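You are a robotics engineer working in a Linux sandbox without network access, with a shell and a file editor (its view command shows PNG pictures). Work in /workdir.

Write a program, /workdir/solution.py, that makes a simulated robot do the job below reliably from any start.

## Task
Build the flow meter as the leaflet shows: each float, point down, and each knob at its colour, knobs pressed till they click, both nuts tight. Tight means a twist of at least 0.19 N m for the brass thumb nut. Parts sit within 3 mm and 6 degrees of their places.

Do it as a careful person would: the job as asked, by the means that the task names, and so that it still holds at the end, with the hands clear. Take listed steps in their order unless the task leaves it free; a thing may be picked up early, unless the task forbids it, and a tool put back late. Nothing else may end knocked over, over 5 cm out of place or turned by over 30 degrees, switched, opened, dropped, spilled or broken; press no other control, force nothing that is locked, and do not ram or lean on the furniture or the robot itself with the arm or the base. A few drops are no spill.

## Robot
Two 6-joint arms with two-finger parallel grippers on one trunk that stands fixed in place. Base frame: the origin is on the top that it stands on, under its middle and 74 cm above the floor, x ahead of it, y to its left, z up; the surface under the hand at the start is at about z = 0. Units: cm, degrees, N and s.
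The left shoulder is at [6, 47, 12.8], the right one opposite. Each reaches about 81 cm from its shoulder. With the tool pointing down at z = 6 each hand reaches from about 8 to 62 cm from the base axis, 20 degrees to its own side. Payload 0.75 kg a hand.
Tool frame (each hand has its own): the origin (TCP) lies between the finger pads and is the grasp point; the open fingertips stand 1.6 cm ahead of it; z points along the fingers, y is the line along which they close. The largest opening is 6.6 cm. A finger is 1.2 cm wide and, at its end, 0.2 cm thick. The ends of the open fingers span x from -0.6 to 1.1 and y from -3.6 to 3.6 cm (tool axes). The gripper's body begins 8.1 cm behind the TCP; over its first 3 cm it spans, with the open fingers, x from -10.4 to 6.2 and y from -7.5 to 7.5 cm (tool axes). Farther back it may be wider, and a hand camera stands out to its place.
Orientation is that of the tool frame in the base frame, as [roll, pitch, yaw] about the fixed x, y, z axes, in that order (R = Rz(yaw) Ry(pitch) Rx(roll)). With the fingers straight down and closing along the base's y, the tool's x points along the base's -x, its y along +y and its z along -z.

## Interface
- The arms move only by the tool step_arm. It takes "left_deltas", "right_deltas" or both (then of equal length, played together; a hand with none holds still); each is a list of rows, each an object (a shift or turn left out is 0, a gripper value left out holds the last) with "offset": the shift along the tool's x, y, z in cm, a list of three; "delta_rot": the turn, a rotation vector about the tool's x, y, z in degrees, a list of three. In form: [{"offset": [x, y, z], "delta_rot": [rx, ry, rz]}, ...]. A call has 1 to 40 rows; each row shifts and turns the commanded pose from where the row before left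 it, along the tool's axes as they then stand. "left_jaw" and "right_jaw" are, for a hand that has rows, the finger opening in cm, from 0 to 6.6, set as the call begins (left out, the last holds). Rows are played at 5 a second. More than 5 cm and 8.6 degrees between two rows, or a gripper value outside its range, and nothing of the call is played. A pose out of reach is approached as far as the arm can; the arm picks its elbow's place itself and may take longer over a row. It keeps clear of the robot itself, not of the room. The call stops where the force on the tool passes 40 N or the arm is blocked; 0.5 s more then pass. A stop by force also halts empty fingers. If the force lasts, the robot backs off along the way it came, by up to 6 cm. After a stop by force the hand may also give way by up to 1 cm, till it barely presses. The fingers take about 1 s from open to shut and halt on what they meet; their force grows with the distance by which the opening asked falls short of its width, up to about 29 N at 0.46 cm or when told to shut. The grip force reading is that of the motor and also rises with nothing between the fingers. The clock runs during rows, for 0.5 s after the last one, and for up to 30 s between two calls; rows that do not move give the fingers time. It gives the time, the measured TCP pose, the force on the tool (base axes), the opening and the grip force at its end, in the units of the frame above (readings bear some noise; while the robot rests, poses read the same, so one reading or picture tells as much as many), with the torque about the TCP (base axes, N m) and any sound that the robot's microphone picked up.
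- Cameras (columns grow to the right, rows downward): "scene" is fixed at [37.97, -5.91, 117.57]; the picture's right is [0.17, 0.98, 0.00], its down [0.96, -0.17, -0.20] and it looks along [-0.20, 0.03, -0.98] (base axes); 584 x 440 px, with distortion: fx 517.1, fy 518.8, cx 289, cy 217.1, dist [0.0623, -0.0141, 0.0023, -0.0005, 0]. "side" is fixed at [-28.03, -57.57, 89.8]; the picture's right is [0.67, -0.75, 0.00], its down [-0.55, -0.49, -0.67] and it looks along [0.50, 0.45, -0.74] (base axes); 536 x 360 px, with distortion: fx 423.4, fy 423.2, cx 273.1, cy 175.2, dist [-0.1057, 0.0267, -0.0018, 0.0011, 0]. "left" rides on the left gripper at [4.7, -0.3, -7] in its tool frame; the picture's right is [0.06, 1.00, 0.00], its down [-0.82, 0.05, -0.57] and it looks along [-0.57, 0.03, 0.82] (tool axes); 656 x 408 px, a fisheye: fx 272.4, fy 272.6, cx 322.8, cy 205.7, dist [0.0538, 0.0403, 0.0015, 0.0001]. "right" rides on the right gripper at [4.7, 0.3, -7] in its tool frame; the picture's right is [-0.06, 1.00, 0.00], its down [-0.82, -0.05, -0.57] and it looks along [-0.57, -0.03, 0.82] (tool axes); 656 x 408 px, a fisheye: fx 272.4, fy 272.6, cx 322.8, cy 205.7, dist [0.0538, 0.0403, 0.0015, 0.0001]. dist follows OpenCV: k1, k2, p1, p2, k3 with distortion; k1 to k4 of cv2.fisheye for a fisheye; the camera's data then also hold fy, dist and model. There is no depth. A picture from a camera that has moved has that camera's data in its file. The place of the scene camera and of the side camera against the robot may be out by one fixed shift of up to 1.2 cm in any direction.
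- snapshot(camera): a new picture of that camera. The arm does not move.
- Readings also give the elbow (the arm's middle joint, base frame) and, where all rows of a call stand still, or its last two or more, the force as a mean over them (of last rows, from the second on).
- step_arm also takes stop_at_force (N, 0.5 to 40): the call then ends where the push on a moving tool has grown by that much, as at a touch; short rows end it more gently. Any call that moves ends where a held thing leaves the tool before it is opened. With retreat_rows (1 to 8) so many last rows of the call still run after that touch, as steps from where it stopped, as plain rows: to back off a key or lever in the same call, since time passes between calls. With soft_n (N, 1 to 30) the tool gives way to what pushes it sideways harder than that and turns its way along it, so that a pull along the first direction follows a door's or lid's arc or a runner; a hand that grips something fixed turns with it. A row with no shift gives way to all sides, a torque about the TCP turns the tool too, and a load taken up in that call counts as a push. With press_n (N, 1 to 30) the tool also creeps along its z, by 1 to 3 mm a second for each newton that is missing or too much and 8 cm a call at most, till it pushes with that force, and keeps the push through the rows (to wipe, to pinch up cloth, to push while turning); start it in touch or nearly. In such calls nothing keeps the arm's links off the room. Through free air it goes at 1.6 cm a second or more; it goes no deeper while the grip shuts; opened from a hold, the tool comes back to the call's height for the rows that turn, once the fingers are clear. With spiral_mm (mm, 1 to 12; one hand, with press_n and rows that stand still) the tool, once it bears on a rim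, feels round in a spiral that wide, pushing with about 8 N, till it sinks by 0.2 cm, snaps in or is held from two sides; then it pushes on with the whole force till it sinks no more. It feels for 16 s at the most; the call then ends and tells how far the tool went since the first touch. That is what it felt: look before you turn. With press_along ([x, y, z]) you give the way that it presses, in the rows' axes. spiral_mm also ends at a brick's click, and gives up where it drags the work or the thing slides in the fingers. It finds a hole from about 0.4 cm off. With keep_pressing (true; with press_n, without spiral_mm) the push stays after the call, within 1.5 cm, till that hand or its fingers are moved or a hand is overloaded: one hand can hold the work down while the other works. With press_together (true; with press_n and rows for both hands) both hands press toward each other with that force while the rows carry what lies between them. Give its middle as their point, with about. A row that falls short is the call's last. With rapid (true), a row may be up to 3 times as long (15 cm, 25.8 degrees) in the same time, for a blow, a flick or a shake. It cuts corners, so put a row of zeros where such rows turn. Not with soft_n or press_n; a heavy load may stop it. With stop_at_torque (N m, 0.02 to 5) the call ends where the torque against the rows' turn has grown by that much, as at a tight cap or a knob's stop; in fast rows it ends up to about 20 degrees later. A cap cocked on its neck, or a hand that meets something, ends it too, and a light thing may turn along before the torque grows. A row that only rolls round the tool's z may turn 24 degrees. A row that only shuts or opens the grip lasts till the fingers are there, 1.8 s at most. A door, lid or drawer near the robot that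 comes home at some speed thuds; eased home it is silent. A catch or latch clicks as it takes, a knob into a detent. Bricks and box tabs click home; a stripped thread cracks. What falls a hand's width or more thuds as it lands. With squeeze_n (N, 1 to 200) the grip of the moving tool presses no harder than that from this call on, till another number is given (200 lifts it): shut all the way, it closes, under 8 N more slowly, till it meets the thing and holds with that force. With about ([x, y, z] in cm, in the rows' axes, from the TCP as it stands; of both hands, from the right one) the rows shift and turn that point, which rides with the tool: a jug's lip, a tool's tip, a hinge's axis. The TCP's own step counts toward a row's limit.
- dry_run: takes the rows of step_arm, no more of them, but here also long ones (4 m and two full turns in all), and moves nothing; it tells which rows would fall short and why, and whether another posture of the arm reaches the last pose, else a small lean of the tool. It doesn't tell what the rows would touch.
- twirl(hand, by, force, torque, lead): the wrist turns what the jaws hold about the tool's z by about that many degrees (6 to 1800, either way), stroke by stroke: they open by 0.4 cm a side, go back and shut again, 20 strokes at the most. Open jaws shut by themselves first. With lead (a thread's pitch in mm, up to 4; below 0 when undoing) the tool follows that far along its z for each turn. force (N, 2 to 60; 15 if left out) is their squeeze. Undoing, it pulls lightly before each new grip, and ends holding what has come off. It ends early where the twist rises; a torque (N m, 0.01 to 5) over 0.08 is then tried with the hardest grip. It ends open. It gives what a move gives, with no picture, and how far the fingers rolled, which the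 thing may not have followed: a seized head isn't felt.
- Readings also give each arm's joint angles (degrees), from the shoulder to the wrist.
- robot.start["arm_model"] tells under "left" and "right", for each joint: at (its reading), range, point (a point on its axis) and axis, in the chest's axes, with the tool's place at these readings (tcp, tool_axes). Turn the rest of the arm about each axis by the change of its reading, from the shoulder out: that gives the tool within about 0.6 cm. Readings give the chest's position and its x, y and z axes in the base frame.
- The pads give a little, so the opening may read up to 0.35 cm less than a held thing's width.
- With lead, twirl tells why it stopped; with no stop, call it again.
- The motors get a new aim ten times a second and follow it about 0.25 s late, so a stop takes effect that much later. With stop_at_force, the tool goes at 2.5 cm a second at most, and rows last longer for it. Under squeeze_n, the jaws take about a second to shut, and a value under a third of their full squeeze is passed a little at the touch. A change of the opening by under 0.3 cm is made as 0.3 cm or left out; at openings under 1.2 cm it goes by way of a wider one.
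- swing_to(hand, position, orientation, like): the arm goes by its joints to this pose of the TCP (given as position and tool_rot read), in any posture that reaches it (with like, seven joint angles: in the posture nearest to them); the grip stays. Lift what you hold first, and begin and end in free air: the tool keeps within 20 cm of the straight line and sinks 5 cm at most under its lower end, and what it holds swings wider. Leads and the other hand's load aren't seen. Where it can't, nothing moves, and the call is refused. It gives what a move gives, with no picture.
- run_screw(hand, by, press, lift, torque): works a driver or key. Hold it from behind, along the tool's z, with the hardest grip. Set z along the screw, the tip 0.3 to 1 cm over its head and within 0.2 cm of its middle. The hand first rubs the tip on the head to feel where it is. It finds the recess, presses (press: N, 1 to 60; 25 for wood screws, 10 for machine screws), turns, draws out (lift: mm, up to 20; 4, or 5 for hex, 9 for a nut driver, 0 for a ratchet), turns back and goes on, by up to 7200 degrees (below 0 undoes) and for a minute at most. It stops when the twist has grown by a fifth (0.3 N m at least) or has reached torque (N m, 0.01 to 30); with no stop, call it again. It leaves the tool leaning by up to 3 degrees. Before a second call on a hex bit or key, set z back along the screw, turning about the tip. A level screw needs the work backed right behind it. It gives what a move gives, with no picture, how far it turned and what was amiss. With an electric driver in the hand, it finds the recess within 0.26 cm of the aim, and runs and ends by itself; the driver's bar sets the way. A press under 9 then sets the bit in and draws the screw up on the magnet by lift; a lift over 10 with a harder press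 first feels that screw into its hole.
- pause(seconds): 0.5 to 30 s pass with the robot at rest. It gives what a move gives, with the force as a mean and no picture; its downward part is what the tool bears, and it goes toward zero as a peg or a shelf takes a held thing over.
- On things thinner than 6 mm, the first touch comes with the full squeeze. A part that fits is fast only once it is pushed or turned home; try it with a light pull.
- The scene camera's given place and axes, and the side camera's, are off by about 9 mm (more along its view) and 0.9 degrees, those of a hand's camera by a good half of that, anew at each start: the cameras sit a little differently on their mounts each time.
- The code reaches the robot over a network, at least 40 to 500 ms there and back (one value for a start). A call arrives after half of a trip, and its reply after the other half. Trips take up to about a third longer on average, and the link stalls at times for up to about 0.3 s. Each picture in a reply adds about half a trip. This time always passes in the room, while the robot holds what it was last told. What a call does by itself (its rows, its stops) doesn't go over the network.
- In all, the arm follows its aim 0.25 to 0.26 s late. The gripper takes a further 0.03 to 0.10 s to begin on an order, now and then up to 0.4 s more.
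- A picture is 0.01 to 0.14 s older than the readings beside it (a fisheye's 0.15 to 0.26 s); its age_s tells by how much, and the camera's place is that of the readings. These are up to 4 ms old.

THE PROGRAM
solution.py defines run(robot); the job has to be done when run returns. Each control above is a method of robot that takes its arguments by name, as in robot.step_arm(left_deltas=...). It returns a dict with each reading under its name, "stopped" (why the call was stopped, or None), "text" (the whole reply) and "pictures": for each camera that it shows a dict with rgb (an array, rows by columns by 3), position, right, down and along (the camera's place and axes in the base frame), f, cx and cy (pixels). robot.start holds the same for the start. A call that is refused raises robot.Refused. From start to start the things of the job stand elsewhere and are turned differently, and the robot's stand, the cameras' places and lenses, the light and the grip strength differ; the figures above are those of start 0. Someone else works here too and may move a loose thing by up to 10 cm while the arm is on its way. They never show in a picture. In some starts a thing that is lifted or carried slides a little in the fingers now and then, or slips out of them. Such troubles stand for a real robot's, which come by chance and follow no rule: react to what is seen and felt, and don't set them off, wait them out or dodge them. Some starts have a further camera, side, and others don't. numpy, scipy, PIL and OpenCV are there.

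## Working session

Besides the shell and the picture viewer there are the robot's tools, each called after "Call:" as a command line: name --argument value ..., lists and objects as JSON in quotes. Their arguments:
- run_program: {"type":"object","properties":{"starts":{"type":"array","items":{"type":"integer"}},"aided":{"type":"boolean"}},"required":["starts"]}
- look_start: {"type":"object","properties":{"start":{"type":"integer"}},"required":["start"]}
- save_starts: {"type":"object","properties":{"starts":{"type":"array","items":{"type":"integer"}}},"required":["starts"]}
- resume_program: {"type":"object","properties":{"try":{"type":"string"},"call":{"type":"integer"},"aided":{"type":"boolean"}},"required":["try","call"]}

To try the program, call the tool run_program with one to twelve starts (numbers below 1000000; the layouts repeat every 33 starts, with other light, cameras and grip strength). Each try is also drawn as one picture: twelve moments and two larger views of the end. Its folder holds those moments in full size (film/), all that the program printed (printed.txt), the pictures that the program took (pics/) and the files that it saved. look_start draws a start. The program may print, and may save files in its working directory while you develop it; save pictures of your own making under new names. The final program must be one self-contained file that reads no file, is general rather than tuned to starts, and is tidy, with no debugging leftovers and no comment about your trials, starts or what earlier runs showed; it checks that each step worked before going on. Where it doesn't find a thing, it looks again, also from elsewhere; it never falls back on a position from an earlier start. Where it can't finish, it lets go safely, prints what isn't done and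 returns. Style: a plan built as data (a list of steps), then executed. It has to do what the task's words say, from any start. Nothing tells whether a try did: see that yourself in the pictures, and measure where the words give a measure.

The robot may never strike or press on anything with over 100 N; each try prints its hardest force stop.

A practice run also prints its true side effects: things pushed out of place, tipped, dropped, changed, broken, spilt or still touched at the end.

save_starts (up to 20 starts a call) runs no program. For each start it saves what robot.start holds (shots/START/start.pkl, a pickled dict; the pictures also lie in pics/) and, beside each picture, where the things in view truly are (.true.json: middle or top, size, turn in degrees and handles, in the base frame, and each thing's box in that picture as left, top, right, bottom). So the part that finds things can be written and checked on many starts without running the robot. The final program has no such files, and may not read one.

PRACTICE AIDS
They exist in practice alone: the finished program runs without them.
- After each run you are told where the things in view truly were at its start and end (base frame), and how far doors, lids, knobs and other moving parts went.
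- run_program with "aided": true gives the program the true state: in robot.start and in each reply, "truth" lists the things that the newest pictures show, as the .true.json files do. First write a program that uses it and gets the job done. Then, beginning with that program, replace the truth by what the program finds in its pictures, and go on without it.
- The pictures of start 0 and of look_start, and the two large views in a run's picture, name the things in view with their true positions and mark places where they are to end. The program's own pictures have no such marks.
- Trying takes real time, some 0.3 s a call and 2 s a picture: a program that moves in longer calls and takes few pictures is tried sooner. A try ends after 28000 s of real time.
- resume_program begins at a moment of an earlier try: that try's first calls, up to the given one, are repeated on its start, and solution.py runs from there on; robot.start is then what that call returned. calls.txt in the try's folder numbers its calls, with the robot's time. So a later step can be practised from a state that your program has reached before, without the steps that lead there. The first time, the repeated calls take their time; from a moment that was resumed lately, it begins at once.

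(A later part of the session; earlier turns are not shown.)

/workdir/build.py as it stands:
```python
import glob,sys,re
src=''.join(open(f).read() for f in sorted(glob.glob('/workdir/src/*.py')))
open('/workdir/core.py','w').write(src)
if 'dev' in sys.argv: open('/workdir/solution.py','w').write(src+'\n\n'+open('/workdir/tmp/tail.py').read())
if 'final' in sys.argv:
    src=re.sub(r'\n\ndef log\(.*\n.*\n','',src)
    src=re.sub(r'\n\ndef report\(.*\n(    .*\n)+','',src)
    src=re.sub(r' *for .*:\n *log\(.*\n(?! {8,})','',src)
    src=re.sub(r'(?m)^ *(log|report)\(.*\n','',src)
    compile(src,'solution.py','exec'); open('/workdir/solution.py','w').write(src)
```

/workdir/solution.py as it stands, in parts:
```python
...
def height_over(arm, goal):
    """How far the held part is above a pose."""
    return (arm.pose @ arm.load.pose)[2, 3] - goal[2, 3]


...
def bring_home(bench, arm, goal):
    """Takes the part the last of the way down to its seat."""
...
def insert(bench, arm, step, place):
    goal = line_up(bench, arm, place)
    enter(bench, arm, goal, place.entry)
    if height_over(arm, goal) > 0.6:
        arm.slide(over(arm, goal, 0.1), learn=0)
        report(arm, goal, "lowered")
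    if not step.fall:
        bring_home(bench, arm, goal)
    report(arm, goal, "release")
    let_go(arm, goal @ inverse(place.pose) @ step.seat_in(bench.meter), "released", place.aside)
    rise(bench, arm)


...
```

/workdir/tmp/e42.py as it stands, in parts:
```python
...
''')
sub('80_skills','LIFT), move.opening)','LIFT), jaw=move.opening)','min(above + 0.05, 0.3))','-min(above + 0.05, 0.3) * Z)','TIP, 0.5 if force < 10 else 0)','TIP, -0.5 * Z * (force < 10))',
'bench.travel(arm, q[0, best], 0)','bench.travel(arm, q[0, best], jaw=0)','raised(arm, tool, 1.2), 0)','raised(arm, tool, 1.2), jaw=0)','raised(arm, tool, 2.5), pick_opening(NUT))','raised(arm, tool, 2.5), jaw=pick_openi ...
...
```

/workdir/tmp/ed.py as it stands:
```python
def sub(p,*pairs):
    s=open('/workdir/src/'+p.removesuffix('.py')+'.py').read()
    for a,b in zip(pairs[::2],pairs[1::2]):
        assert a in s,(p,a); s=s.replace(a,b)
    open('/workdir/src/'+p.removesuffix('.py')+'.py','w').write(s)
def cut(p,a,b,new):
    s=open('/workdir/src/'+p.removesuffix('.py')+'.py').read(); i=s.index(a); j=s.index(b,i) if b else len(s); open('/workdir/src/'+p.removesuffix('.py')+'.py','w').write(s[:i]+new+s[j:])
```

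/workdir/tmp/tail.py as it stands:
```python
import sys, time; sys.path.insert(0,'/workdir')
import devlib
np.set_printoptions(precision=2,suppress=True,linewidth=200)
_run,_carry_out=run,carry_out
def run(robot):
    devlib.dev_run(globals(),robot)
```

```bash
cd /workdir && cat > tmp/e43.py <<'EOF'
from ed import *
sub('80_skills','''    if not step.fall:
        bring_home(bench, arm, goal)
''','''    if not step.fall and height_over(arm, goal) > 0.2:
        bring_home(bench, arm, goal)
''')
EOF
(cd tmp && python3 e43.py) && python3 build.py && python3 build.py final && wc solution.py && sed -n 1,140p solution.py
```

```text
  2281  13651 107984 solution.py
"""Builds the flow meter of the leaflet with two arms and their hand cameras.

Lengths are in cm and angles in degrees. A pose is a 4 x 4 matrix in the base
frame. Every part has its origin in the middle of its foot and its z up.
"""
import copy
import itertools
from collections import Counter
from dataclasses import dataclass, field, replace
from functools import cached_property
from typing import Callable

import cv2
import numpy as np
from scipy import ndimage
from scipy.sparse.csgraph import dijkstra
from scipy.spatial.transform import Rotation


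class Trouble(Exception):
    """A step did not go as it should; the message tells how."""


class Lost(Trouble):
    """A thing is not where it was thought to be."""


# ---------------------------------------------------------------- geometry

X, Y, Z = np.eye(3)
norm = np.linalg.norm


def unit(v):
    return v / (norm(v, axis=-1, keepdims=True) + 1e-12)


def turn(axis, degrees=1.0):
    """Rotation matrices about an axis, or of a rotation vector."""
    v = np.radians(np.asarray(degrees, float)[..., None] * axis)
    return Rotation.from_rotvec(v.reshape(-1, 3)).as_matrix().reshape(v.shape[:-1] + (3, 3))


def turn_of(R):
    """The rotation vectors of rotation matrices."""
    return np.degrees(Rotation.from_matrix(R.reshape(-1, 3, 3)).as_rotvec()).reshape(R.shape[:-1])


def pose(place=(0, 0, 0), R=np.eye(3)):
    place = np.asarray(place, float)
    M = np.zeros(np.broadcast_shapes(place.shape[:-1], R.shape[:-2]) + (4, 4))
    M[..., :3, :3], M[..., :3, 3], M[..., 3, 3] = R, place, 1
    return M


def inverse(M):
    R = np.swapaxes(M[..., :3, :3], -1, -2)
    return pose(-(R @ M[..., :3, 3:])[..., 0], R)


def apply(M, points):
    """Points (n x 3, or one) carried by one pose or by a stack of poses."""
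    points = np.asarray(points, float)
    if points.ndim == 1:
        return M[..., :3, :3] @ points + M[..., :3, 3]
    return points @ np.swapaxes(M[..., :3, :3], -1, -2) + M[..., None, :3, 3]


def twist(six):
    """The pose of a shift and a rotation vector."""
    six = np.asarray(six, float)
    return pose(six[..., :3], turn(six[..., 3:]))


def twist_of(M):
    return np.concatenate([M[..., :3, 3], turn_of(M[..., :3, :3])], -1)


def flat(x, y, z, yaw=0.0):
    """The pose of something that stands upright."""
    return pose((x, y, z), turn(Z, yaw))


def yaw_of(M):
    return np.degrees(np.arctan2(M[..., 1, 0], M[..., 0, 0]))


def tilt_of(M):
    return np.degrees(np.arccos(np.clip(M[..., 2, 2], -1, 1)))


def shifted(M, by):
    return pose(by) @ M


def between(A, B, parts):
    """Poses on the straight way from A to B, at these parts of it."""
    parts = np.asarray(parts, float)
    R = A[:3, :3] @ turn(turn_of(A[:3, :3].T @ B[:3, :3]), parts)
    return pose(A[:3, 3] + parts[:, None] * (B[:3, 3] - A[:3, 3]), R)


def downward(yaw, lean=0.0):
    """Tool axes with the fingers down, leaning toward the yaw's direction by lean."""
    return turn(Z, yaw) @ turn(Y, 180 - np.asarray(lean, float))


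def grid(*axes):
    """All combinations of the values, as one array for each axis."""
    return [a.ravel() for a in np.meshgrid(*axes, indexing="ij")]


# ---------------------------------------------------------------- the arms

UPPER_ARM, FOREARM, HAND = np.array([6.0, 0.0, 30.0]), 30.0, 20.0
JOINT_LOW = np.array([-165, -95, 22, -110, 14, -170.0])
JOINT_HIGH = np.array([165, 66, 165, 110, 122, 170.0])
SLACK = np.array([0.2, 0.5, 0.3, 0.12, 0.17, 0.22])  # how far friction holds each joint behind its aim
STIFFNESS = np.array([43, 265, 227, 10.4, 37, 10.4])  # N m for each radian
ROLL = np.eye(6)[5]
WIDE_OPEN = 6.6


class Arm:
    """One arm with its gripper and camera.

    The joints' readings are off by constant offsets, and the shoulder is not
    quite where it is said to be; the calibration finds both. joints and pose
    are the corrected ones, and so are all goals.
    """

    def __init__(self, robot, side):
        self.robot, self.side = robot, side
        start = robot.start
        self.shoulder = np.add(start["arm_model"][side]["point"][1], start["chest position"])
        self.outward = np.sign(self.shoulder[1])
        self.offsets, self.misplaced, self.sag = np.zeros(6), pose(), np.zeros(6)
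        self.sounds = []
        self.read(start)
        self.given_mount = inverse(self.reading) @ camera_pose(start["pictures"][side])
```

```bash
cd /workdir && cat src/25_view.py src/30_space.py src/35_shapes.py src/40_models.py
```

```text
# ---------------------------------------------------------------- pictures

class View:
    """One picture, with the arm that carried the camera, if any."""

    def __init__(self, picture, arm=None):
        self.lens, self.arm = picture, arm
        self.rgb = picture["rgb"]
        self.given, self.known = camera_pose(picture), (None, None)
        if arm:
            self.read_joints, self.opening = arm.joints - arm.offsets, arm.opening

    @cached_property
    def grain(self):
        """The covariance of the colours' slope from pixel to pixel where the picture is plain."""
        image = cv2.blur(cv2.GaussianBlur(self.rgb.astype(np.float32), (0, 0), 0.65), (1, 3))
        slopes = np.gradient(image, axis=1)[::3, ::3][self.rgb[::3, ::3, 1] > 60]
        size = norm(slopes, axis=1)
        return np.cov(slopes[size < 2.5 * np.median(size)].T)

    @cached_property
    def blurred(self):
        return cv2.GaussianBlur(self.rgb, (0, 0), 1.0)

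    @property
    def tool(self):
        if self.known[0] is not self.arm.offsets:
            self.known = self.arm.offsets, self.arm.tool_at(self.read_joints + self.arm.offsets)
        return self.known[1]

    @property
    def camera(self):
        return self.tool @ self.arm.mount if self.arm else self.given

    def pixels(self, points):
        """Where points, given in the camera's frame, lie in the picture."""
        x, y, z = np.moveaxis(points, -1, 0)
        k = [float(value) for value in self.lens["dist"]]
        if self.lens["model"] == "fisheye":
            r = np.hypot(x, y) + 1e-9
            t = np.minimum(np.arctan2(r, z), 1.7)
            scale = t * (1 + t * t * (k[0] + t * t * (k[1] + t * t * (k[2] + t * t * k[3])))) / r
            a, b = x * scale, y * scale
        else:
            x, y = np.clip(x / np.maximum(z, 1e-3), -1.2, 1.2), np.clip(y / np.maximum(z, 1e-3), -1.2, 1.2)
            r2 = x * x + y * y
            scale = np.polyval([k[4], k[1], k[0], 1], r2)
            a = x * scale + 2 * k[2] * x * y + k[3] * (r2 + 2 * x * x)
            b = y * scale + 2 * k[3] * x * y + k[2] * (r2 + 2 * y * y)
        return np.stack([self.lens["f"] * a + self.lens["cx"], self.lens["fy"] * b + self.lens["cy"]], -1)

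    def project(self, points):
        return self.pixels(apply(inverse(self.camera), points))

    def within(self, uv, border=4):
        """Whether pixels lie in the picture and, for a fisheye, in its lit circle."""
        height, width = self.rgb.shape[:2]
        u, v = np.moveaxis(uv, -1, 0)
        inside = (u > border) & (u < width - 1 - border) & (v > border) & (v < height - 1 - border)
        if self.lens["model"] == "fisheye":
            inside &= np.hypot(u - self.lens["cx"], v - self.lens["cy"]) < 1.12 * self.lens["f"]
        return inside

    def behind_fingers(self, points, margin):
        """Whether the arm's own fingers hide points given in the camera's frame."""
        far = norm(points, axis=-1, keepdims=True)
        steps = np.minimum(np.arange(2.0, 13.0, 0.2), far - 0.15)
        x, y, z = np.moveaxis(apply(self.arm.mount, (points / far)[..., None, :] * steps[..., None]), -1, 0)
        low, high, inner, outer = finger_section(z)
        y = np.abs(y) - self.opening / 2
        return ((z < FINGERTIP + margin) & (x > low - margin) & (x < high + margin)
                & (y > inner - margin) & (y < outer + margin)).any(-1)


def nearest_views(views, point, count):
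    """The views that show a point largest and most centrally."""
    def drawback(view):
        ray = apply(inverse(view.camera), point)
        blocked = not view.within(view.pixels(ray), 12) or view.behind_fingers(ray[None], 0.1)[0]
        return norm(ray) * (2 - unit(ray)[2]) + 100 * blocked

    return sorted(views, key=drawback)[:count]


def sample(image, uv, how=cv2.INTER_LINEAR):
    """The image's values at pixels of any shape."""
    rows = uv.astype(np.float32).reshape(-1, uv.shape[-2], 2)
    values = cv2.remap(image, rows, None, how, borderMode=cv2.BORDER_REPLICATE)
    return values.reshape(uv.shape[:-1] + image.shape[2:])


# ---------------------------------------------------------------- free space

def block(x0, x1, y0, y1, z0, z1, corner=0.0):
    """A solid as its middle, its half sizes and the radius of its upright corners."""
    return [(x0 + x1) / 2, (y0 + y1) / 2, (z0 + z1) / 2, (x1 - x0) / 2, (y1 - y0) / 2, (z1 - z0) / 2, corner]


def post(x, y, radius, z0, z1):
    return block(x - radius, x + radius, y - radius, y + radius, z0, z1, radius)


class Solids:
    """Solids at their poses, given as pairs of a pose and a list of solids."""

    def __init__(self, groups):
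        listed = [(where, solid) for where, solids in groups for solid in solids]
        sizes = np.array([solid for _, solid in listed], np.float32).reshape(-1, 7)
        frames = np.array([where for where, _ in listed]).reshape(-1, 4, 4) @ pose(sizes[:, :3])
        self.into, self.half, self.corner = inverse(frames).astype(np.float32), sizes[:, 3:6], sizes[:, 6]
        extent = (np.abs(frames[:, :3, :3]) @ self.half[..., None])[..., 0]
        self.low, self.high = frames[:, :3, 3] - extent, frames[:, :3, 3] + extent

    def distance(self, points, limit):
        """From each point to the nearest solid: below 0 inside one, and the limit at most."""
        P = np.ascontiguousarray(points.reshape(-1, 3).T, np.float32)
        nearest = np.full(P.shape[1], limit, np.float32)
        near = ((self.low - limit < P.max(1)) & (self.high + limit > P.min(1))).all(1)
        for k in np.flatnonzero(near):
            x, y, z = np.abs(self.into[k, :3, :3] @ P + self.into[k, :3, 3:]) - self.half[k, :, None]
            side = outside(x + self.corner[k], y + self.corner[k]) - self.corner[k]
            np.minimum(nearest, outside(side, z), out=nearest)
        return nearest.reshape(points.shape[:-1])


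def outside(a, b):
    return np.sqrt(np.maximum(a, 0)**2 + np.maximum(b, 0)**2) + np.minimum(np.maximum(a, b), 0)


FINGERTIP = 1.6


def finger_section(z):
    """A finger at this z of the tool: its ends in x, and how far its two faces lie outside the opening."""
    back = FINGERTIP - z
    return (np.maximum(-0.12 - 0.365 * back, -2.7), np.minimum(0.86 + 0.21 * back, 2.4),
            0.1 * back, np.minimum(0.23 + 0.41 * back, 2.9))


def finger_balls():
    balls = []
    for z in (1.47, 1.2, 0.85, 0.4, -0.15, -0.8, -1.6, -2.6, -3.8, -5.2, -6.8):
        low, high, inner, outer = finger_section(z)
        low, radius = min(low, -0.6), (outer - inner) / 2
        count = int(np.clip(np.ceil((high - low) / radius / 2), 2, 5))
        balls += [(x, inner + radius, z, radius) for x in np.linspace(low + radius, high - radius, count)]
    return np.array(balls)


FINGER_BALLS = finger_balls()
BODY_BALLS = np.array(
    [(x, y, -9.9, 2.0) for x in (-2.3, 0.8) for y in (-6, -3, 0, 3, 6)]
    + [(4.7, y, -8.4, 2.0) for y in (-0.8, 0.8)]
    + [(x, y, z, 2.4) for x, z in ((-5.5, -12.5), (-8.8, -11.3), (-9.0, -14)) for y in (-1.2, 1.2)]
    + [(0, 0, z, 3.8) for z in (-13.5, -17, -20.5)])

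COARSE_HAND = np.array([(0, 0, -2, 4.5), (0, -4, -9, 4.5), (0, 4, -9, 4.5), (-7, 0, -12, 4.5), (0, 0, -17, 4.5)])


def hand_balls(opening):
    """Balls (x, y, z, radius) in the tool's frame that fill the gripper."""
    finger = FINGER_BALLS + [0, opening / 2, 0, 0]
    return np.vstack([finger, finger * [1, -1, 1, 1], BODY_BALLS])


def filling(shape, where):
    """Balls that fill a thing at this pose."""
    balls = []
    for solid in np.array(shape.solids):
        radius = max(solid[3:6].min(), min(solid[3:5].min(), 1.2), 0.5)
        spans = np.maximum(solid[3:6] - 0.7 * radius, 0) * (solid[3:6] > 1.01 * radius)
        steps = grid(*(np.linspace(-span, span, int(np.ceil(1.1 * span / max(radius, 0.9))) + 1) for span in spans))
        balls += [(*apply(where, solid[:3] + step), radius) for step in zip(*steps)]
    return np.array(balls)


def arm_balls(arm, q, balls):
    """The middles and radii of the tool's balls, and of some along the arm, at these joint angles."""
    elbow, wrist, tool = arm.links(q)
    along = np.array([0.0, 0.2, 0.4, 0.6, 0.8])[:, None]
    forearm = elbow[..., None, :] + along * (wrist - elbow)[..., None, :]
    middles = np.concatenate([apply(tool, balls[:, :3]), forearm], -2)
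    return middles, np.append(balls[:, 3], [5.0, 4.5, 4.0, 3.5, 3.5])


DRUM_RADIUS, DRUM_HEIGHT = 11.1, 9.2
SHOULDER_RADIUS, SHOULDER_HEIGHT = 9.0, 20


def room_at_foot(arm, q):
    """How far the hand is from the drums round the arm's foot and shoulder, out of which the robot keeps it, open."""
    balls = hand_balls(WIDE_OPEN)
    x, y, z = np.moveaxis(apply(arm.as_read(q), balls[:, :3]) - arm.shoulder * [1, 1, 0], -1, 0)
    gaps = np.minimum(outside(np.hypot(x, y) - DRUM_RADIUS, z - DRUM_HEIGHT), outside(np.hypot(x, y) - SHOULDER_RADIUS, z - SHOULDER_HEIGHT))
    return (gaps - balls[:, 3]).min(-1)


class Space:
    """The room that one arm has among solids, with these balls riding on its tool."""

    WEIGHTS = np.array([1.0, 1.0, 0.7, 0.4, 0.45, 0.25])

    def __init__(self, arm, solids, balls):
        self.arm, self.solids, self.balls = arm, solids, balls

    def clearance(self, q):
        """The smallest gap at each set of joint angles, up to 3 cm; far below 0 out of reach."""
        q = np.asarray(q)
        gaps = np.full(q.shape[:-1], -9.0)
        valid = np.isfinite(q).all(-1)
        if valid.any():
            middles, radii = arm_balls(self.arm, q[valid], self.balls)
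            gaps[valid] = np.minimum((self.solids.distance(middles, 8.0) - radii).min(-1), room_at_foot(self.arm, q[valid]))
        return np.minimum(gaps, 3.0)

    def route(self, start, goal, margin=1.8):
        """Joint angles that lead from start to goal with this gap, or with less near ends that have less."""
        ends, end_gaps = self.arm.tool_at([start, goal])[:, :3, 3], self.clearance([start, goal])

        def surplus(q):
            away = norm(self.arm.tool_at(q)[:, None, :3, 3] - ends, axis=-1)
            return self.clearance(q) - np.minimum((end_gaps - 0.2 + 0.15 * away).min(-1), margin)

        def passable(a, b):
            return surplus(np.linspace(a, b, int(norm((b - a) * self.WEIGHTS) / 1.0) + 2)).min() >= 0

        if passable(start, goal):
            return [goal]
        chance = np.random.default_rng(0)
        level = self.arm.tool_at(np.linspace(start, goal, 5))
        raised = self.arm.joints_for(np.vstack([shifted(level, rise * Z) for rise in (2, 4, 7, 10, 14)]))
        for spread, count in ((0, 0), (8, 300), (16, 300), (30, 500)):
            along = np.clip(chance.uniform(-0.2, 1.2, (count, 1)), 0, 1)
            nodes = np.vstack([raised, start + along * (goal - start) + chance.normal(0, spread, (count, 6))])
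            nodes = nodes[self.arm.leeway(nodes) > 0]
            nodes = np.vstack([start, goal, nodes[surplus(nodes) > 0.3][:110]])
            lengths = norm((nodes[:, None] - nodes) * self.WEIGHTS, axis=-1) + 3
            free = set()
            for _ in range(250):
                came_from = dijkstra(lengths, indices=1, return_predecessors=True)[1]
                if came_from[0] < 0:
                    break
                way = [0]
                while way[-1] != 1:
                    way.append(came_from[way[-1]])
                for a, b in zip(way, way[1:]):
                    if (a, b) not in free and not passable(nodes[a], nodes[b]):
                        lengths[a, b] = lengths[b, a] = 0
                        break
                    free.add((a, b))
                else:
                    return list(nodes[way[1:]])
        return []


# ---------------------------------------------------------------- the things

# Weights of red, green and blue whose sum is higher inside an edge than outside; ANY takes any contrast.
ANY = np.zeros(3)
BRIGHT = np.array([0.3, 0.4, 0.3])
GREY = np.array([0.8, -1.4, 0.6])
PAINTS = {"red": np.array([1, -0.7, -0.3]), "yellow": np.array([0.5, 0.5, -1]), "blue": np.array([-0.8, -0.2, 1])}


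def ring(x, y, z, radius, paint, count=20):
    """Samples of an edge, in rows of point, tangent, outward direction and paint."""
    out = turn(Z, (np.arange(count) + 0.5) * 360 / count) @ X
    return np.hstack([(x, y, z) + radius * out, np.cross(Z, out), out, np.tile(paint, (count, 1))])


def band(z, radius, count):
    """Samples of both edges of a thin dark line round a turned part."""
    edges = [ring(0, 0, z + 0.04 * side, radius, -BRIGHT, count) for side in (1, -1)]
    edges[0][:, 6:9], edges[1][:, 6:9] = Z, -Z
    return np.vstack(edges)


def line(a, b, outward, paint, count):
    along = np.subtract(b, a)
    points = a + along * (np.arange(count)[:, None] + 0.5) / count
    return np.hstack([points, np.tile([*unit(along), *outward, *paint], (count, 1))])


def rectangle(x0, x1, y0, y1, z, paint, corner=0.3, spacing=0.7):
    across, along = int((x1 - x0) / spacing) + 1, int((y1 - y0) / spacing) + 1
    return np.vstack(
        [line((x, y0 + corner, z), (x, y1 - corner, z), s * X, paint, along) for x, s in ((x0, -1), (x1, 1))]
        + [line((x0 + corner, y, z), (x1 - corner, y, z), s * Y, paint, across) for y, s in ((y0, -1), (y1, 1))])


@dataclass(eq=False)
class Shape:
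    """What a thing fills, and the edges that show it.

    A part also has a paint that sets its outline off, a tint by which it is
    searched for, and holds: the points at which the pads may take it. Its
    clarity tells how well its edges show from afar. A turned part has a
    profile of (z, radius) points; the others are blocks.
    """
    name: str
    solids: list
    edges: np.ndarray = field(default_factory=lambda: np.zeros((0, 12)))
    paint: np.ndarray = None
    tint: str = None
    holds: tuple = ()
    profile: np.ndarray = None
    is_clear: bool = False
    clarity: float = 1.0

    @property
    def height(self):
        return max(solid[2] + solid[5] for solid in self.solids)

    @property
    def width(self):
        return 2 * max(solid[3] for solid in self.solids)

    @property
    def is_round(self):
        return self.profile is not None

    @property
    def middle(self):
        return self.height / 2 * Z

    @property
    def is_reversible(self):
        """Whether it is a plain rod, of which either end may be the top."""
        return self.is_round and len(self.profile) == 2

    def flipped(self, where):
        return where @ pose(self.height * Z, turn(X, 180))

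    @cached_property
    def lying(self):
        """The poses in which the part can rest on its side, with its middle over the origin."""
        z, r = self.profile.T if self.is_round else ((0, self.height), (self.width / 2,) * 2)
        corners = np.float32([*zip(z, r), *zip(z, np.negative(r))])
        hull = cv2.convexHull(corners)[:, 0]
        poses = []
        for a, b in zip(hull, np.roll(hull, -1, 0)):
            axial, radial = unit(b - a)[::-1] * [1, -1]
            if norm(b - a) > 0.8 and radial > 0.5:
                R = turn(Y, np.degrees(np.arccos(-axial)))
                poses.append(pose(-(R @ self.middle) * [1, 1, 0] + (axial * a[0] + radial * a[1]) * Z, R))
        return poses

    def outline(self, eye):
        """The edge samples that face an eye at this point of the thing's frame."""
        edges = self.edges
        if not self.is_clear:
            edges = edges[~hidden(Solids([(pose(), self.solids)]), edges[:, :3], eye, -0.04)]
        if self.paint is None:
            return edges
        if self.is_round and abs(unit(eye - self.middle)[2]) < 0.45:  # the rings on its ends are seen edge on
            edges = edges[edges[:, 8] != 0]
        if not self.is_round:
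            return np.vstack([edges, self.block_edges(eye)])
        rim = self.silhouette(eye)
        beside = rim[:, :3] + 0.08 * rim[:, 6:9]
        ray = beside[:, None] + unit(beside - eye)[:, None] * np.arange(-5, 5, 0.1)[:, None]
        radius = np.interp(ray[..., 2], *self.profile.T, left=-1, right=-1)
        return np.vstack([edges, rim[~(norm(ray[..., :2], axis=-1) < radius).any(1)]])

    def block_edges(self, eye):
        middle, half, axes = np.array(self.solids[0][:3]), np.array(self.solids[0][3:6]), np.eye(3)
        rows = [np.zeros((0, 12))]
        for a, b in itertools.combinations(range(3), 2):
            along = max(half[3 - a - b] - 0.4, 0.05) * axes[3 - a - b]
            for s, t in itertools.product((1, -1), repeat=2):
                faces_seen = int(s * (eye - middle)[a] > half[a]) + int(t * (eye - middle)[b] > half[b])
                if faces_seen == 1 or faces_seen and self.paint is ANY:
                    out = s * axes[a] + t * axes[b]
                    corner = middle + half * out
                    rows.append(line(corner - along, corner + along, out, self.paint, int(4 * along.max()) + 1))
        return np.vstack(rows)

    def silhouette(self, eye):
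        z, r = np.vstack([(self.profile[0, 0], 0), self.profile, (self.profile[-1, 0], 0)]).T
        normals = unit(np.stack([np.diff(z), -np.diff(r)], -1))
        bearing, far = np.degrees(np.arctan2(eye[1], eye[0])), np.hypot(*eye[:2]) + 1e-6
        rows = []
        for k, (radial, axial) in enumerate(normals):
            cosine = (r[k] - axial * (eye[2] - z[k]) / max(radial, 1e-9)) / far
            if radial > 0.1 and abs(cosine) < 1:
                for side in (1, -1):
                    out = turn(Z, bearing + side * np.degrees(np.arccos(cosine))) @ X
                    rows.append(line(r[k] * out + z[k] * Z, r[k + 1] * out + z[k + 1] * Z, radial * out + axial * Z,
                                     self.paint, int(3.5 * (z[k + 1] - z[k]) ** 0.8) + 1))
            if k:
                corner = ring(0, 0, z[k], r[k], self.paint, int(10 + 22 * r[k]))
                faces = [n[0] * corner[:, 6:9] + n[1] * Z for n in normals[k - 1:k + 1]]
                facing = [(face * (eye - corner[:, :3])).sum(1) for face in faces]
                corner[:, 6:9] = unit(faces[0] * np.abs(facing[1])[:, None] + faces[1] * np.abs(facing[0])[:, None])
                rows.append(corner[facing[0] * facing[1] < 0])
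        return np.vstack(rows)


def hidden(solids, points, eye, margin):
    """Whether solids, grown by the margin, stand between the points and the eye."""
    if not len(points):
        return np.zeros(0, bool)
    steps = np.append(np.arange(0.3 + 3 * max(margin, 0), 6, 0.25), np.arange(6, 22, 0.45))
    ray = eye - points
    steps = np.minimum(steps, norm(ray, axis=1, keepdims=True))
    return (solids.distance(points[:, None] + unit(ray)[:, None] * steps[..., None], 1.0) < margin).any(1)


def turned(name, profile, paint, tint, holds, edges=(), **traits):
    walls = zip(profile, profile[1:])
    solids = [post(0, 0, max(r0, r1), z0, z1) for (z0, r0), (z1, r1) in walls if z1 > z0]
    edges = np.vstack([np.zeros((0, 12)), *edges])
    return Shape(name, solids, edges, paint, tint, tuple((0, 0, z) for z in holds), np.array(profile, float), **traits)


@dataclass(eq=False)
class Thing:
    shape: Shape
    pose: np.ndarray
    state: str = "fixed"  # or, of a part: racked, loose, held, released (on its seat, unchecked), placed, missing

    @property
    def middle(self):
        return apply(self.pose, self.shape.middle)


def solids_of(things):
    return Solids([(thing.pose, thing.shape.solids) for thing in things])


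COLOUR_Y = {"red": 4.6, "yellow": 0.0, "blue": -4.6}
DECK, KNOB_DECK, KNOB_X, SLOT_X, ROD_Y, ROD_TOP = 3.5, 2.515, -4.2, 1.73, 8.6, 15.05
WHITE = GREY + BRIGHT

METER = Shape(
    "meter",
    [block(-6.7, 3.4, -11.85, 11.85, 0, 0.6), block(-2, 2.8, -9.8, 9.8, 0, DECK), block(-6.2, -2, -7.2, 7.2, 0, KNOB_DECK)]
    + [post(KNOB_X, y, 0.3, KNOB_DECK, DECK + 0.5) for y in COLOUR_Y.values()]
    + [block(2.8, 5.0, y - 0.4, y + 0.4, 1.3, 2.5) for y in COLOUR_Y.values()]
    + [post(0, y, 0.3, DECK, ROD_TOP) for y in (ROD_Y, -ROD_Y)],
    np.vstack(
        [ring(KNOB_X, y, KNOB_DECK, radius, side * PAINTS[colour])
         for colour, y in COLOUR_Y.items() for radius, side in ((1.482, 1), (1.093, -1))]
        + [ring(0, y, DECK, 1.421, PAINTS[colour]) for colour, y in COLOUR_Y.items()]
        + [rectangle(-2, 2.805, -9.778, 9.778, DECK, BRIGHT),
           line((-6.183, -6.8, KNOB_DECK), (-6.183, 6.8, KNOB_DECK), -X, BRIGHT, 20)]
        + [line((-5.9, s * 7.16, KNOB_DECK), (-2.6, s * 7.16, KNOB_DECK), s * Y, BRIGHT, 6) for s in (1, -1)]))
METER_BLOCKS = Shape("meter without its foot plate", METER.solids[1:])

FINGERS = Shape("open fingers", [], np.vstack([
    line(np.multiply(a, mirror), np.multiply(b, mirror), np.multiply(outward, mirror), -BRIGHT, count)
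    for mirror in ((1, 1, 1), (1, -1, 1)) for a, b, outward, count in (
        ((0.70, 3.293, 1.5), (0.01, 3.290, 1.5), (0, -1, 0.3), 8),
        ((0.926, 3.658, 1.2), (1.544, 4.906, -1.8), (1, 0.3, 0.3), 18),
        ((-0.218, 3.321, 1.2), (-1.933, 3.800, -3.5), (-0.3, -1, 0), 18))]))

LEAFLET = Shape("leaflet", [block(0.55 * z - 0.2, 18, -21.4, 21.4, z, z + 3) for z in range(0, 27, 3)])

TUBE_RACK = Shape("tube rack", [block(-7.8, 2.2, -8.2, 8.2, 0, 2.4, 0.6)], np.vstack(
    [rectangle(-7.81, 2.21, -8.21, 8.21, 2.4, WHITE, 0.8)]
    + [ring(-5.8, y, 2.4, 0.685, -BRIGHT, 14) for y in (5.5, 0, -5.5)]))
SLEEVE_RACK = Shape("sleeve rack", [block(-5, 5, -10.4, 10.4, 0, 2.2, 0.6)], np.vstack(
    [rectangle(-5.01, 5.01, -10.42, 10.42, 2.2, WHITE, 0.8)]
    + [ring(-3.22, y, 2.2, 0.7, -BRIGHT, 14) for y in (4.4, 0, -4.4)]))

KNOBS = {colour: turned(colour + " knob", [(0, 1), (1.66, 1), (1.8, 0.86)], paint, colour, [1.1, 0.7],
                        [ring(0, 0, 0, 0.33, -BRIGHT, 20)])
         for colour, paint in PAINTS.items()}
FLOATS = {colour: turned(colour + " float", [(0, 0.23), (0.5, 0.625), (2.13, 0.625), (2.2, 0.58)], paint, colour,
                         [1.85, 1.2, 0.85], [ring(0, 0, 0, 0.23, BRIGHT, 12)])
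          for colour, paint in PAINTS.items()}
STOPPER = turned("stopper", [(0, 0.67), (0.85, 0.67), (0.85, 1.15), (1.7, 1.15), (1.7, 0.43), (4.15, 0.42), (4.6, 0.32)],
                 WHITE, "light", [1.4, 3.3])
NUT = turned("nut", [(0, 0.57), (0.45, 0.57), (0.45, 0.97), (1.4, 0.97)], PAINTS["yellow"], "yellow", [1.0, 0.65],
             [ring(0, 0, z, radius, paint, count) for z, radius, paint, count in (
                 (1.4, 0.32, -BRIGHT, 16), (1.4, 0.97, PAINTS["yellow"], 30), (0.45, 0.97, PAINTS["yellow"], 30),
                 (0, 0.34, -BRIGHT, 16), (0, 0.57, BRIGHT, 16))])
SLEEVE = turned("sleeve", [(0, 0.65), (8.5, 0.65)], ANY, "light", [6.7], [ring(0, 0, 8.5, 0.31, -BRIGHT, 12)], clarity=0.8)
TUBE = turned("tube", [(0, 1), (9, 1)], ANY, "light", [7.6],
              [band(2, 1.02, 6), band(4.5, 1.02, 10), band(7, 1.02, 24), ring(0, 0, 9, 0.71, -BRIGHT, 20)],
              is_clear=True, clarity=0.48)
PLATE = Shape("backing plate", [block(-0.2, 0.2, -7, 7, 0, 9.4)], paint=ANY, tint="light", clarity=0.65,
              holds=tuple((0, y, 7.9) for y in (-5.5, -3.6, -2, -1.3, -0.7, 0, 0.7, 1.3, 2, 3.6, 5.5)))
BAR = Shape("head bar", [block(-2.2, 2.2, -9.8, 9.8, 0, 1.6)],
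            np.vstack([ring(0, y, 1.6, 0.54, -BRIGHT, 12) for y in COLOUR_Y.values()]
                      + [ring(0, y, 1.6, 0.37, -BRIGHT, 10) for y in (ROD_Y, -ROD_Y)]),
            -BRIGHT, "dark", ((0, 0, 1.0),))

# What the racks always hold, and the holes in which a small part may stand.
RACKED = {TUBE_RACK: [(TUBE, flat(0, y, 0.6)) for y in (5.5, 0, -5.5)],
          SLEEVE_RACK: [(SLEEVE, flat(0, y, 0.65)) for y in (8.8, -8.8)] + [(PLATE, flat(3.8, 0, 0.6))]}
HOLES = {TUBE_RACK: [(shape, flat(-5.8, y, 1.5)) for y in (5.5, 0, -5.5) for shape in FLOATS.values()],
         SLEEVE_RACK: [(STOPPER, flat(-3.2, y, 1.35)) for y in (4.4, 0, -4.4)]}
LOOSE = [*KNOBS.values(), *FLOATS.values(), STOPPER, STOPPER, STOPPER, NUT, NUT]
```

```bash
cd /workdir && cat src/60_bench.py src/65_survey.py src/70_grips.py
```

```text
# ---------------------------------------------------------------- the bench

def furniture(arms):
    """The table, the camera's pole and the arms' eight-sided feet."""
    table = Shape("table", [block(-60, 120, -120, 120, -20, 0)])
    pole = Shape("pole", [post(0, 0, 5.8, 0, 7), post(0, 0, 3.8, 0, 20), post(0, 0, 2.6, 0, 90)])
    plate = Shape("foot plate", [block(-10.2, 10.2, -4.2, 4.2, 0, 1.5), block(-4.2, 4.2, -10.2, 10.2, 0, 1.5)])
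    foot = Shape("foot", [post(0, 0, 7, 0, 8), post(0, 0, 6, 0, 17), block(-20, -6, -5.5, 5.5, 0, 8)])
    return [Thing(table, pose()), Thing(pole, pose())] + [
        Thing(shape, flat(*arm.shoulder[:2], 0, yaw)) for arm in arms for shape, yaw in ((plate, 0), (plate, 45), (foot, 0))]


UNEXPLORED = [Thing(Shape("parts", [block(12, 60, -40, 40, 0, 16.5)]), pose()),
              Thing(Shape("leaflet", [block(0, 10, -40, 50, 0, 32)]), pose((37, 0, 0), turn(Y, 28)))]


def unseen(arms):
    """What a travelling hand keeps clear of besides: whatever may stand on the mat, and the drums round the feet."""
    drums = [post(*arm.shoulder[:2], DRUM_RADIUS - 1.5, 0, DRUM_HEIGHT - 1.5) for arm in arms]
    return Thing(Shape("unseen things", [block(-10, 62, -64, 64, 0, 3), *drums]), pose())


class Bench:
    """The two arms, and what is known of the things round them."""

    def __init__(self, robot):
        self.robot = robot
        self.arms = [Arm(robot, side) for side in ("left", "right")]
        self.fixed, self.unseen = furniture(self.arms), unseen(self.arms)
        self.things = list(UNEXPLORED)
        self.meter = None
        self.chance = np.random.default_rng(0)

    def other(self, arm):
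        return self.arms[1 - self.arms.index(arm)]

    def look(self, arm):
        arm.rest()
        self.other(arm).read(arm.reply)
        return View(self.robot.snapshot(camera=arm.side)["pictures"][arm.side], arm)

    def standing(self, *left_out):
        return [thing for thing in self.things if thing.state not in ("held", "missing") and thing not in left_out]

    def held(self, *arms):
        return [Thing(arm.load.part.shape, arm.pose @ arm.load.pose) for arm in arms if arm.load]

    def space(self, arm, balls, left_out=(), idle=None, added=()):
        """The arm's room; idle gives the other arm's joint angles, if not those that it has now."""
        other = self.other(arm)
        middles, radii = arm_balls(other, other.joints if idle is None else idle, COARSE_HAND)
        bulk = Thing(Shape("arm", [post(x, y, r, z - r, z + r) for (x, y, z), r in zip(middles, radii)]), pose())
        return Space(arm, solids_of([*self.fixed, bulk, *self.held(other), *self.standing(*left_out), *added]), balls)

    def balls(self, arm):
        """Balls in the tool's frame that fill the hand and what it holds."""
        held = [filling(arm.load.part.shape, arm.load.pose)] if arm.load else []
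        return np.vstack([hand_balls(arm.opening), *held])

    def way(self, arm, goal, jaw=None):
        """A free way for the arm, with what it holds, to these joint angles; empty if there is none."""
        balls = self.balls(arm) if jaw is None else np.vstack([self.balls(arm), hand_balls(jaw)])
        return self.space(arm, balls, added=[self.unseen]).route(arm.joints, goal)

    def travel(self, arm, *goals, jaw=None):
        """Takes the arm to the first of these sets of joint angles to which it finds a way."""
        for goal in goals:
            way = self.way(arm, goal, jaw)
            if way:
                return arm.follow(way, jaw, eased=True)
        raise Trouble(f"the {arm.side} arm finds no free way")

    def park(self, arm):
        if np.abs(arm.joints - parked(arm)).max() > 4:
            self.travel(arm, parked(arm), jaw=WIDE_OPEN)


def overhead(arm, inward, radius, height, lean=0):
    """Joint angles that hold the tool at a bearing and distance from the shoulder."""
    bearing = -inward * arm.outward
    place = arm.shoulder * [1, 1, 0] + radius * turn(Z, bearing) @ X + height * Z
    return arm.joints_for(pose(place, downward(bearing, lean)))


def parked(arm):
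    return overhead(arm, -10, 24, 26)


# ---------------------------------------------------------------- the survey

# Bearing inward from the shoulder, distance from it, the tool's lean and the wrist's roll.
SURVEY = ((75, 27, 0, 150), (10, 27, 0, 150), (-12, 26, -15, 0), (-8, 36, 0, 0), (25, 35, 0, 0), (28, 26, -15, 0),
          (62, 26, -15, 0), (55, 39, 0, 0), (85, 36, 0, 0), (98, 26, -15, 0))


def sweep(bench, arm, unlike=0.0):
    """Pictures of the arm's side of the table, from the usual postures or from ones that much unlike them."""
    views = []
    for inward, radius, lean, roll in SURVEY + unlike * bench.chance.uniform(-1, 1, (len(SURVEY), 4)) * [8, 2, 5, 15]:
        bench.travel(arm, overhead(arm, inward, radius, 23, lean) + roll * arm.outward * ROLL, jaw=WIDE_OPEN)
        views.append(bench.look(arm))
    return views


def postures_facing(arm, place, leans, distances):
    """Joint angles at which the hand's camera looks past the fingers at a place."""
    yaw, lean, far = grid(np.arange(-180, 180, 15.0), leans, distances)
    axes = downward(yaw, lean)
    ahead = arm.mount[:3, 3] + far[:, None] * [-0.21, 0, 0.98]
    options = arm.joints_for(pose(place - (axes @ ahead[..., None])[..., 0], axes))
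    return options[arm.leeway(options) > 3]


def postures_round(bench, arm, place, count):
    """Free postures, as unlike each other as may be, for looking down at a place."""
    options = postures_facing(arm, place, np.arange(-20, 41, 10.0), [23.0, 27.0])
    options = options[np.abs(options[:, 3]) < 45]
    options = options[bench.space(arm, hand_balls(WIDE_OPEN)).clearance(options) > 2]
    if not len(options):
        return []
    scaled = options * [2, 1, 1, 1, 1, 0.4]
    chosen = [norm(scaled - np.median(scaled, 0), axis=1).argmin()]
    while len(chosen) < count:
        chosen.append(norm(scaled[:, None] - scaled[chosen], axis=-1).min(1).argmax())
    return sorted(options[chosen], key=lambda q: q[5])


def sight_meter(meter, views):
    """Sightings of the meter in those of the views that show it; the best sets its pose."""
    fits = [(fit(METER, Map([view]).meter(), [view], play_of((0.4, 0.4, 1.2), 2.5), tries=1000), view) for view in views]
    fits = [(found, view) for found, view in fits if found.support > 0.65 and found.count > 80]
    if fits:
        best = max((found for found, _ in fits), key=lambda found: found.count).pose
        meter.pose = flat(*best[:2, 3], 0, yaw_of(best))
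    return [sighting(view, meter, found) for found, view in fits]


def find_slab(survey, shape, tint):
    """A rack or the bar, or None."""
    spread = play_of((0.6, 0.6, 0.3), (1, 1, 3))
    best = best_of(fit(shape, guess, nearest_views(survey.views, guess[:3, 3], 1), spread, tries=600)
                   for guess in survey.slab(shape, tint))
    return Thing(shape, flat(*best.pose[:2, 3], 0, yaw_of(best.pose))) if best.support > 0.55 else None


def contents(rack):
    return [Thing(shape, rack.pose @ where, "racked") for shape, where in RACKED[rack.shape]]


def explore(bench, attempt):
    """Looks at the whole table, calibrates the arms, and finds the things."""
    for arm in sorted(bench.arms, key=lambda arm: -abs(arm.pose[1, 3])):
        bench.park(arm)
    meter, views, sightings = Thing(METER, None), [], []
    for arm in bench.arms:
        swept = sweep(bench, arm, unlike=attempt > 0)
        arm.seen_mount = mount_from_fingers(arm, swept[2::2])
        sightings += sight_meter(meter, swept[6:])
        if meter.pose is None:
            raise Trouble("the meter's base is not to be seen")
        views += swept
        for q in postures_round(bench, arm, apply(meter.pose, (-1.5, 0, DECK)), 6):
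            bench.travel(arm, q)
            views.append(bench.look(arm))
            sightings += sight_meter(meter, views[-1:])
        bench.park(arm)
    calibrate(bench.arms, sightings)

    survey = Map(views)
    leaflet = Thing(LEAFLET, survey.leaflet())
    survey.leave_out([Thing(METER_BLOCKS, meter.pose), leaflet])
    racks = [find_slab(survey, shape, "light") for shape in RACKED]
    if None in racks:
        raise Trouble("a rack is not to be seen")
    for rack in racks:
        for view in nearest_views(views, rack.middle, 8):
            found = fit(rack.shape, rack.pose, [view], play_of(0.4, 1.5), solids_of([meter, *contents(rack)]), 400)
            if found.support > 0.65 and found.count > 25:
                sightings.append(sighting(view, rack, found))
    calibrate(bench.arms, sightings)

    bench.meter = meter
    missing = [Thing(shape, pose(), "missing") for shape in (BAR, *LOOSE)]
    bench.things = [meter, leaflet, *racks, *contents(racks[0]), *contents(racks[1]), *missing]
    take_stock(bench, survey, [])


def look_again(bench, attempt, seats):
    """Looks at the whole table anew, for things that have been moved or have fallen."""
    views = []
    for arm in bench.arms:
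        bench.park(bench.other(arm))
        views += sweep(bench, arm, unlike=attempt > 1)
    survey = Map(views)
    survey.leave_out([Thing(METER_BLOCKS, bench.meter.pose), *(thing for thing in bench.things if thing.shape is LEAFLET)])
    for rack in (thing for thing in bench.things if thing.shape in RACKED):
        found = find_slab(survey, rack.shape, "light")
        if found and norm(twist_of(inverse(rack.pose) @ found.pose) / [0.5, 0.5, 0.5, 3, 3, 3]) > 1:
            move_rack(bench, rack, found.pose)
    take_stock(bench, survey, seats)


def take_stock(bench, survey, seats):
    """Finds the parts that are not known to be in a rack or in the meter; seats pairs shapes with poses to try."""
    sought = [part for part in bench.things if part.state in ("loose", "missing")]
    for part in sought:
        part.state = "missing"
    survey.leave_out([*bench.fixed[2:], *(thing for thing in bench.standing(bench.meter) if thing.shape not in RACKED)])
    for bar in (part for part in sought if part.shape is BAR):
        found = find_slab(survey, BAR, "dark")
        if found:
            bar.pose, bar.state = found.pose, "loose"
            survey.leave_out([bar])
    racked = [thing for rack in bench.things if rack.shape in RACKED for thing in contents(rack)]
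    for found in Finder(survey, [part for part in sought if part.shape is not BAR], bench.standing(), seats).find():
        part = next(part for part in sought if part.shape is found.shape and part.state == "missing")
        is_racked = any(thing.shape is found.shape and norm(thing.middle - found.middle) < 0.5 for thing in racked)
        part.pose, part.state = found.pose, "racked" if is_racked else "loose"
    for part in sought:
        log(f"stock {part.shape.name} {part.state} {part.middle} tilt {tilt_of(part.pose):.0f}", part, part.pose)


# ---------------------------------------------------------------- choosing grips

PAD = np.array([0.1, 0, 1.0])  # the point of the tool that takes a part's hold
LIFT = 5.0
EASY, HARD = 5.5, 25  # costs from which a move is worth one, or two, stops on the way


@dataclass
class Place:
    """Where a part is let go, from how much higher it comes down, and how the hand steps aside as it opens."""
    pose: np.ndarray
    entry: float = 0.0
    aside: tuple = (0, 0, 0)


@dataclass
class Move:
    """One arm's way to carry a part: its pose in the tool's frame, on the table and at the end."""
    part: Thing
    arm: Arm
    grip: np.ndarray
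    opening: float
    start: np.ndarray
    place: Place
    cost: float
    is_final: bool = True

    @property
    def tool(self):
        return self.start @ inverse(self.grip)


def grips_of(shape, cramped):
    """The poses that a part may have in the tool's frame, and what each gives up in safety."""
    leans = np.arange(-180, 180, 7.5) if shape.is_round else np.arange(-50, 51, 2.5)
    lean, across, out, hold = grid(leans, (0, -0.25, 0.3) if cramped else (0,), (0, 0.3) if cramped else (0,),
                                   range(1 if shape.is_round and not cramped else len(shape.holds)))
    held = pose(np.array(shape.holds)[hold], downward(0 if shape.is_round else 90, lean))
    risks = 4 * (np.abs(across) + out) + (2 * hold if shape.is_round else 0.12 * held[:, 1, 3]**2)
    return pose(PAD + across[:, None] * X + out[:, None] * Z) @ inverse(held), risks


def alike(shape, where):
    """The poses in which a part looks as it does in this one."""
    if not shape.is_round:
        return where @ pose(R=turn(Z, [0, 180]))
    if not 10 < tilt_of(where) < 170:
        return where @ pose(R=turn(Z, np.arange(0, 360, 15)))
    turned_ = where @ pose(R=turn(Z, np.degrees(np.arctan2(where[2, 1], where[2, 0])) + np.array([0, 180])))
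    return np.vstack([turned_, shape.flipped(turned_)]) if shape.is_reversible else turned_


def pick_opening(shape, cramped=False):
    return min(shape.width + (0.9 if cramped else 1.4), WIDE_OPEN)


def release_opening(shape):
    return max(shape.width + 0.7, 1.3)


def hold_costs(bench, arm, part, place, grips, opening, rise):
    """For each grip and each like pose, how awkward it is to come down on a part that stands at a place."""
    tools = pose(place.aside) @ alike(part.shape, place.pose) @ inverse(grips)[:, None]
    costs = np.full(tools.shape[:2], np.inf)
    usable = tools[..., 2, 2] < -0.45
    q = arm.joints_for(np.array([shifted(tools[usable], height * Z) for height in (0, 1.2, 2.5, (2.5 + rise) / 2, rise)]))
    leeway = arm.leeway(q).min(0)
    space = bench.space(arm, hand_balls(opening), [part], parked(bench.other(arm)), [Thing(part.shape, place.pose)])
    gaps = space.clearance(np.where(leeway[:, None] > 0, q, np.nan)).min(0)
    awkward = (((180 - tilt_of(tools[usable])) / 22)**2 + (q[0, :, 5] / 110)**2 + (q[0, :, 3] / 50)**2
               + np.interp(leeway, (0, 3, 4.5, 8), (60, 12, 1.5, 0))
               + np.interp(gaps, (-0.5, -0.3, 0, 0.1, 0.25, 0.5), (120, 40, 9, 4, 1.2, 0)))
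    costs[usable] = np.where(gaps > -0.5, awkward, np.inf)
    return costs


def put_costs(bench, arm, part, place, grips):
    return hold_costs(bench, arm, part, place, grips, release_opening(part.shape), place.entry + 2.5)


def least_cost(moves):
    return min([move.cost for move in moves], default=np.inf)


def varied(moves, count):
    """The first so many moves, leaving out those that come to the part much as an earlier one does."""
    chosen, left = [], np.ones(len(moves), bool)
    approaches = np.array([[*move.tool[:3, :3].ravel(), move.arm.outward] for move in moves])
    while left.any() and len(chosen) < count:
        chosen.append(moves[left.argmax()])
        left &= norm(approaches - approaches[left.argmax()], axis=1) > 0.3
    return chosen


def moves_between(bench, part, start, place):
    """The ways in which one arm can take a part from a pose to a place, the best first."""
    starts, ends, moves = alike(part.shape, start), alike(part.shape, place.pose), []
    for cramped, arm in itertools.product((False, True), bench.arms):
        if cramped and least_cost(moves) < EASY:
            break
        (grips, risks), opening = grips_of(part.shape, cramped), pick_opening(part.shape, cramped)
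        picks = hold_costs(bench, arm, part, Place(start), grips, opening, LIFT)
        grips, risks, picks = (values[np.isfinite(picks).any(1)] for values in (grips, risks, picks))
        if len(grips):
            puts = put_costs(bench, arm, part, place, grips)
            costs = 0.5 * picks + (puts.min(1) + risks + cramped)[:, None]
            moves += [Move(part, arm, grips[g], opening, starts[s], replace(place, pose=ends[puts[g].argmin()]), costs[g, s])
                      for g, s in np.argwhere(np.isfinite(costs))]
    return varied(sorted(moves, key=lambda move: move.cost)[:2000], 20)


def stops_for(bench, part, lying):
    """Free places on the mat, between the arms, where a part may be stood or laid down."""
    shape, ways = part.shape, [pose()]
    if lying:
        rest = min(shape.lying, key=lambda rest: abs(tilt_of(rest) - tilt_of(part.pose)))
        ways = [flat(0, 0, 0, yaw) @ rest for yaw in range(0, 360, 45 if shape.is_round else 360)]
    x, y, yaw = grid(np.arange(10, 45, 2.0), np.arange(-24, 25, 2.0), (0,) if shape.is_round else (0, 45, 90, 135))
    spots = pose(np.column_stack([x, y, 0 * x]), turn(Z, yaw))
    balls = np.vstack([filling(shape, way) for way in ways])
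    solids = solids_of([*bench.fixed[1:], *bench.standing(part)])
    gaps = (solids.distance(apply(spots, balls[:, :3]), 9.0) - balls[:, 3]).min(1)
    chosen = []
    for k in np.argsort(0.2 * np.abs(y) + 0.05 * x - np.minimum(gaps, 5)):
        if len(chosen) < 3 and gaps[k] > 1.2 and all(norm((spot - spots[k])[:3, 3]) > 7 for spot in chosen):
            chosen.append(spots[k])
    return [Place(spot @ way) for spot in chosen for way in ways]


def relays(bench, part, place):
    """Moves to a stop on the mat, from which the other hand or another grip does better.

    A part that is far from upright may first have to be laid down another way round.
    """
    def followed_by(moves, onward):
        return [replace(move, cost=move.cost + onward + 2, is_final=False) for move in moves[:7] if np.isfinite(onward)]

    def moves_via(start, stop, onward):
        return followed_by(moves_between(bench, part, start, stop), onward) if np.isfinite(onward) else []

    stands = [(stop, least_cost(moves_between(bench, part, stop.pose, place))) for stop in stops_for(bench, part, False)]
    moves = [move for stand in stands for move in moves_via(part.pose, *stand)]
    if stands and part.shape.is_round and tilt_of(part.pose) > 10 and least_cost(moves) > HARD:
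        lays = [(stop, moves_between(bench, part, part.pose, stop)) for stop in stops_for(bench, part, True)]
        for stop, there in sorted((lay for lay in lays if lay[1]), key=lambda lay: least_cost(lay[1]))[:8]:
            nearest = min(stands, key=lambda stand: norm((stand[0].pose - stop.pose)[:3, 3]))
            moves += followed_by(there, least_cost(moves_via(stop.pose, *nearest)))
    return moves


def hides_its_ends(part):
    """Whether it is a knob on its side, which shows its top or its bore only once it is stood up."""
    return part.shape in KNOBS.values() and 10 < tilt_of(part.pose) < 170


def choose_move(bench, parts, place, whim):
    """The best move for any of these parts; the greater the whim, the likelier another one."""
    moves = [move for part in parts if not hides_its_ends(part) for move in moves_between(bench, part, part.pose, place)]
    if least_cost(moves) > EASY:
        moves += [move for part in parts if part.state == "loose" for move in relays(bench, part, place)]
    for move in sorted(moves, key=lambda move: move.cost + whim * bench.chance.random())[:30]:
        bench.park(bench.other(move.arm))
        above, there = move.arm.joints_for(np.array([shifted(move.tool, LIFT * Z), move.tool]))
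        way = bench.way(move.arm, above, move.opening)
        if way and move.arm.can_reach([*way, there]):
            return move
    raise Trouble(f"no hand can take the {parts[0].shape.name} to its place")
```

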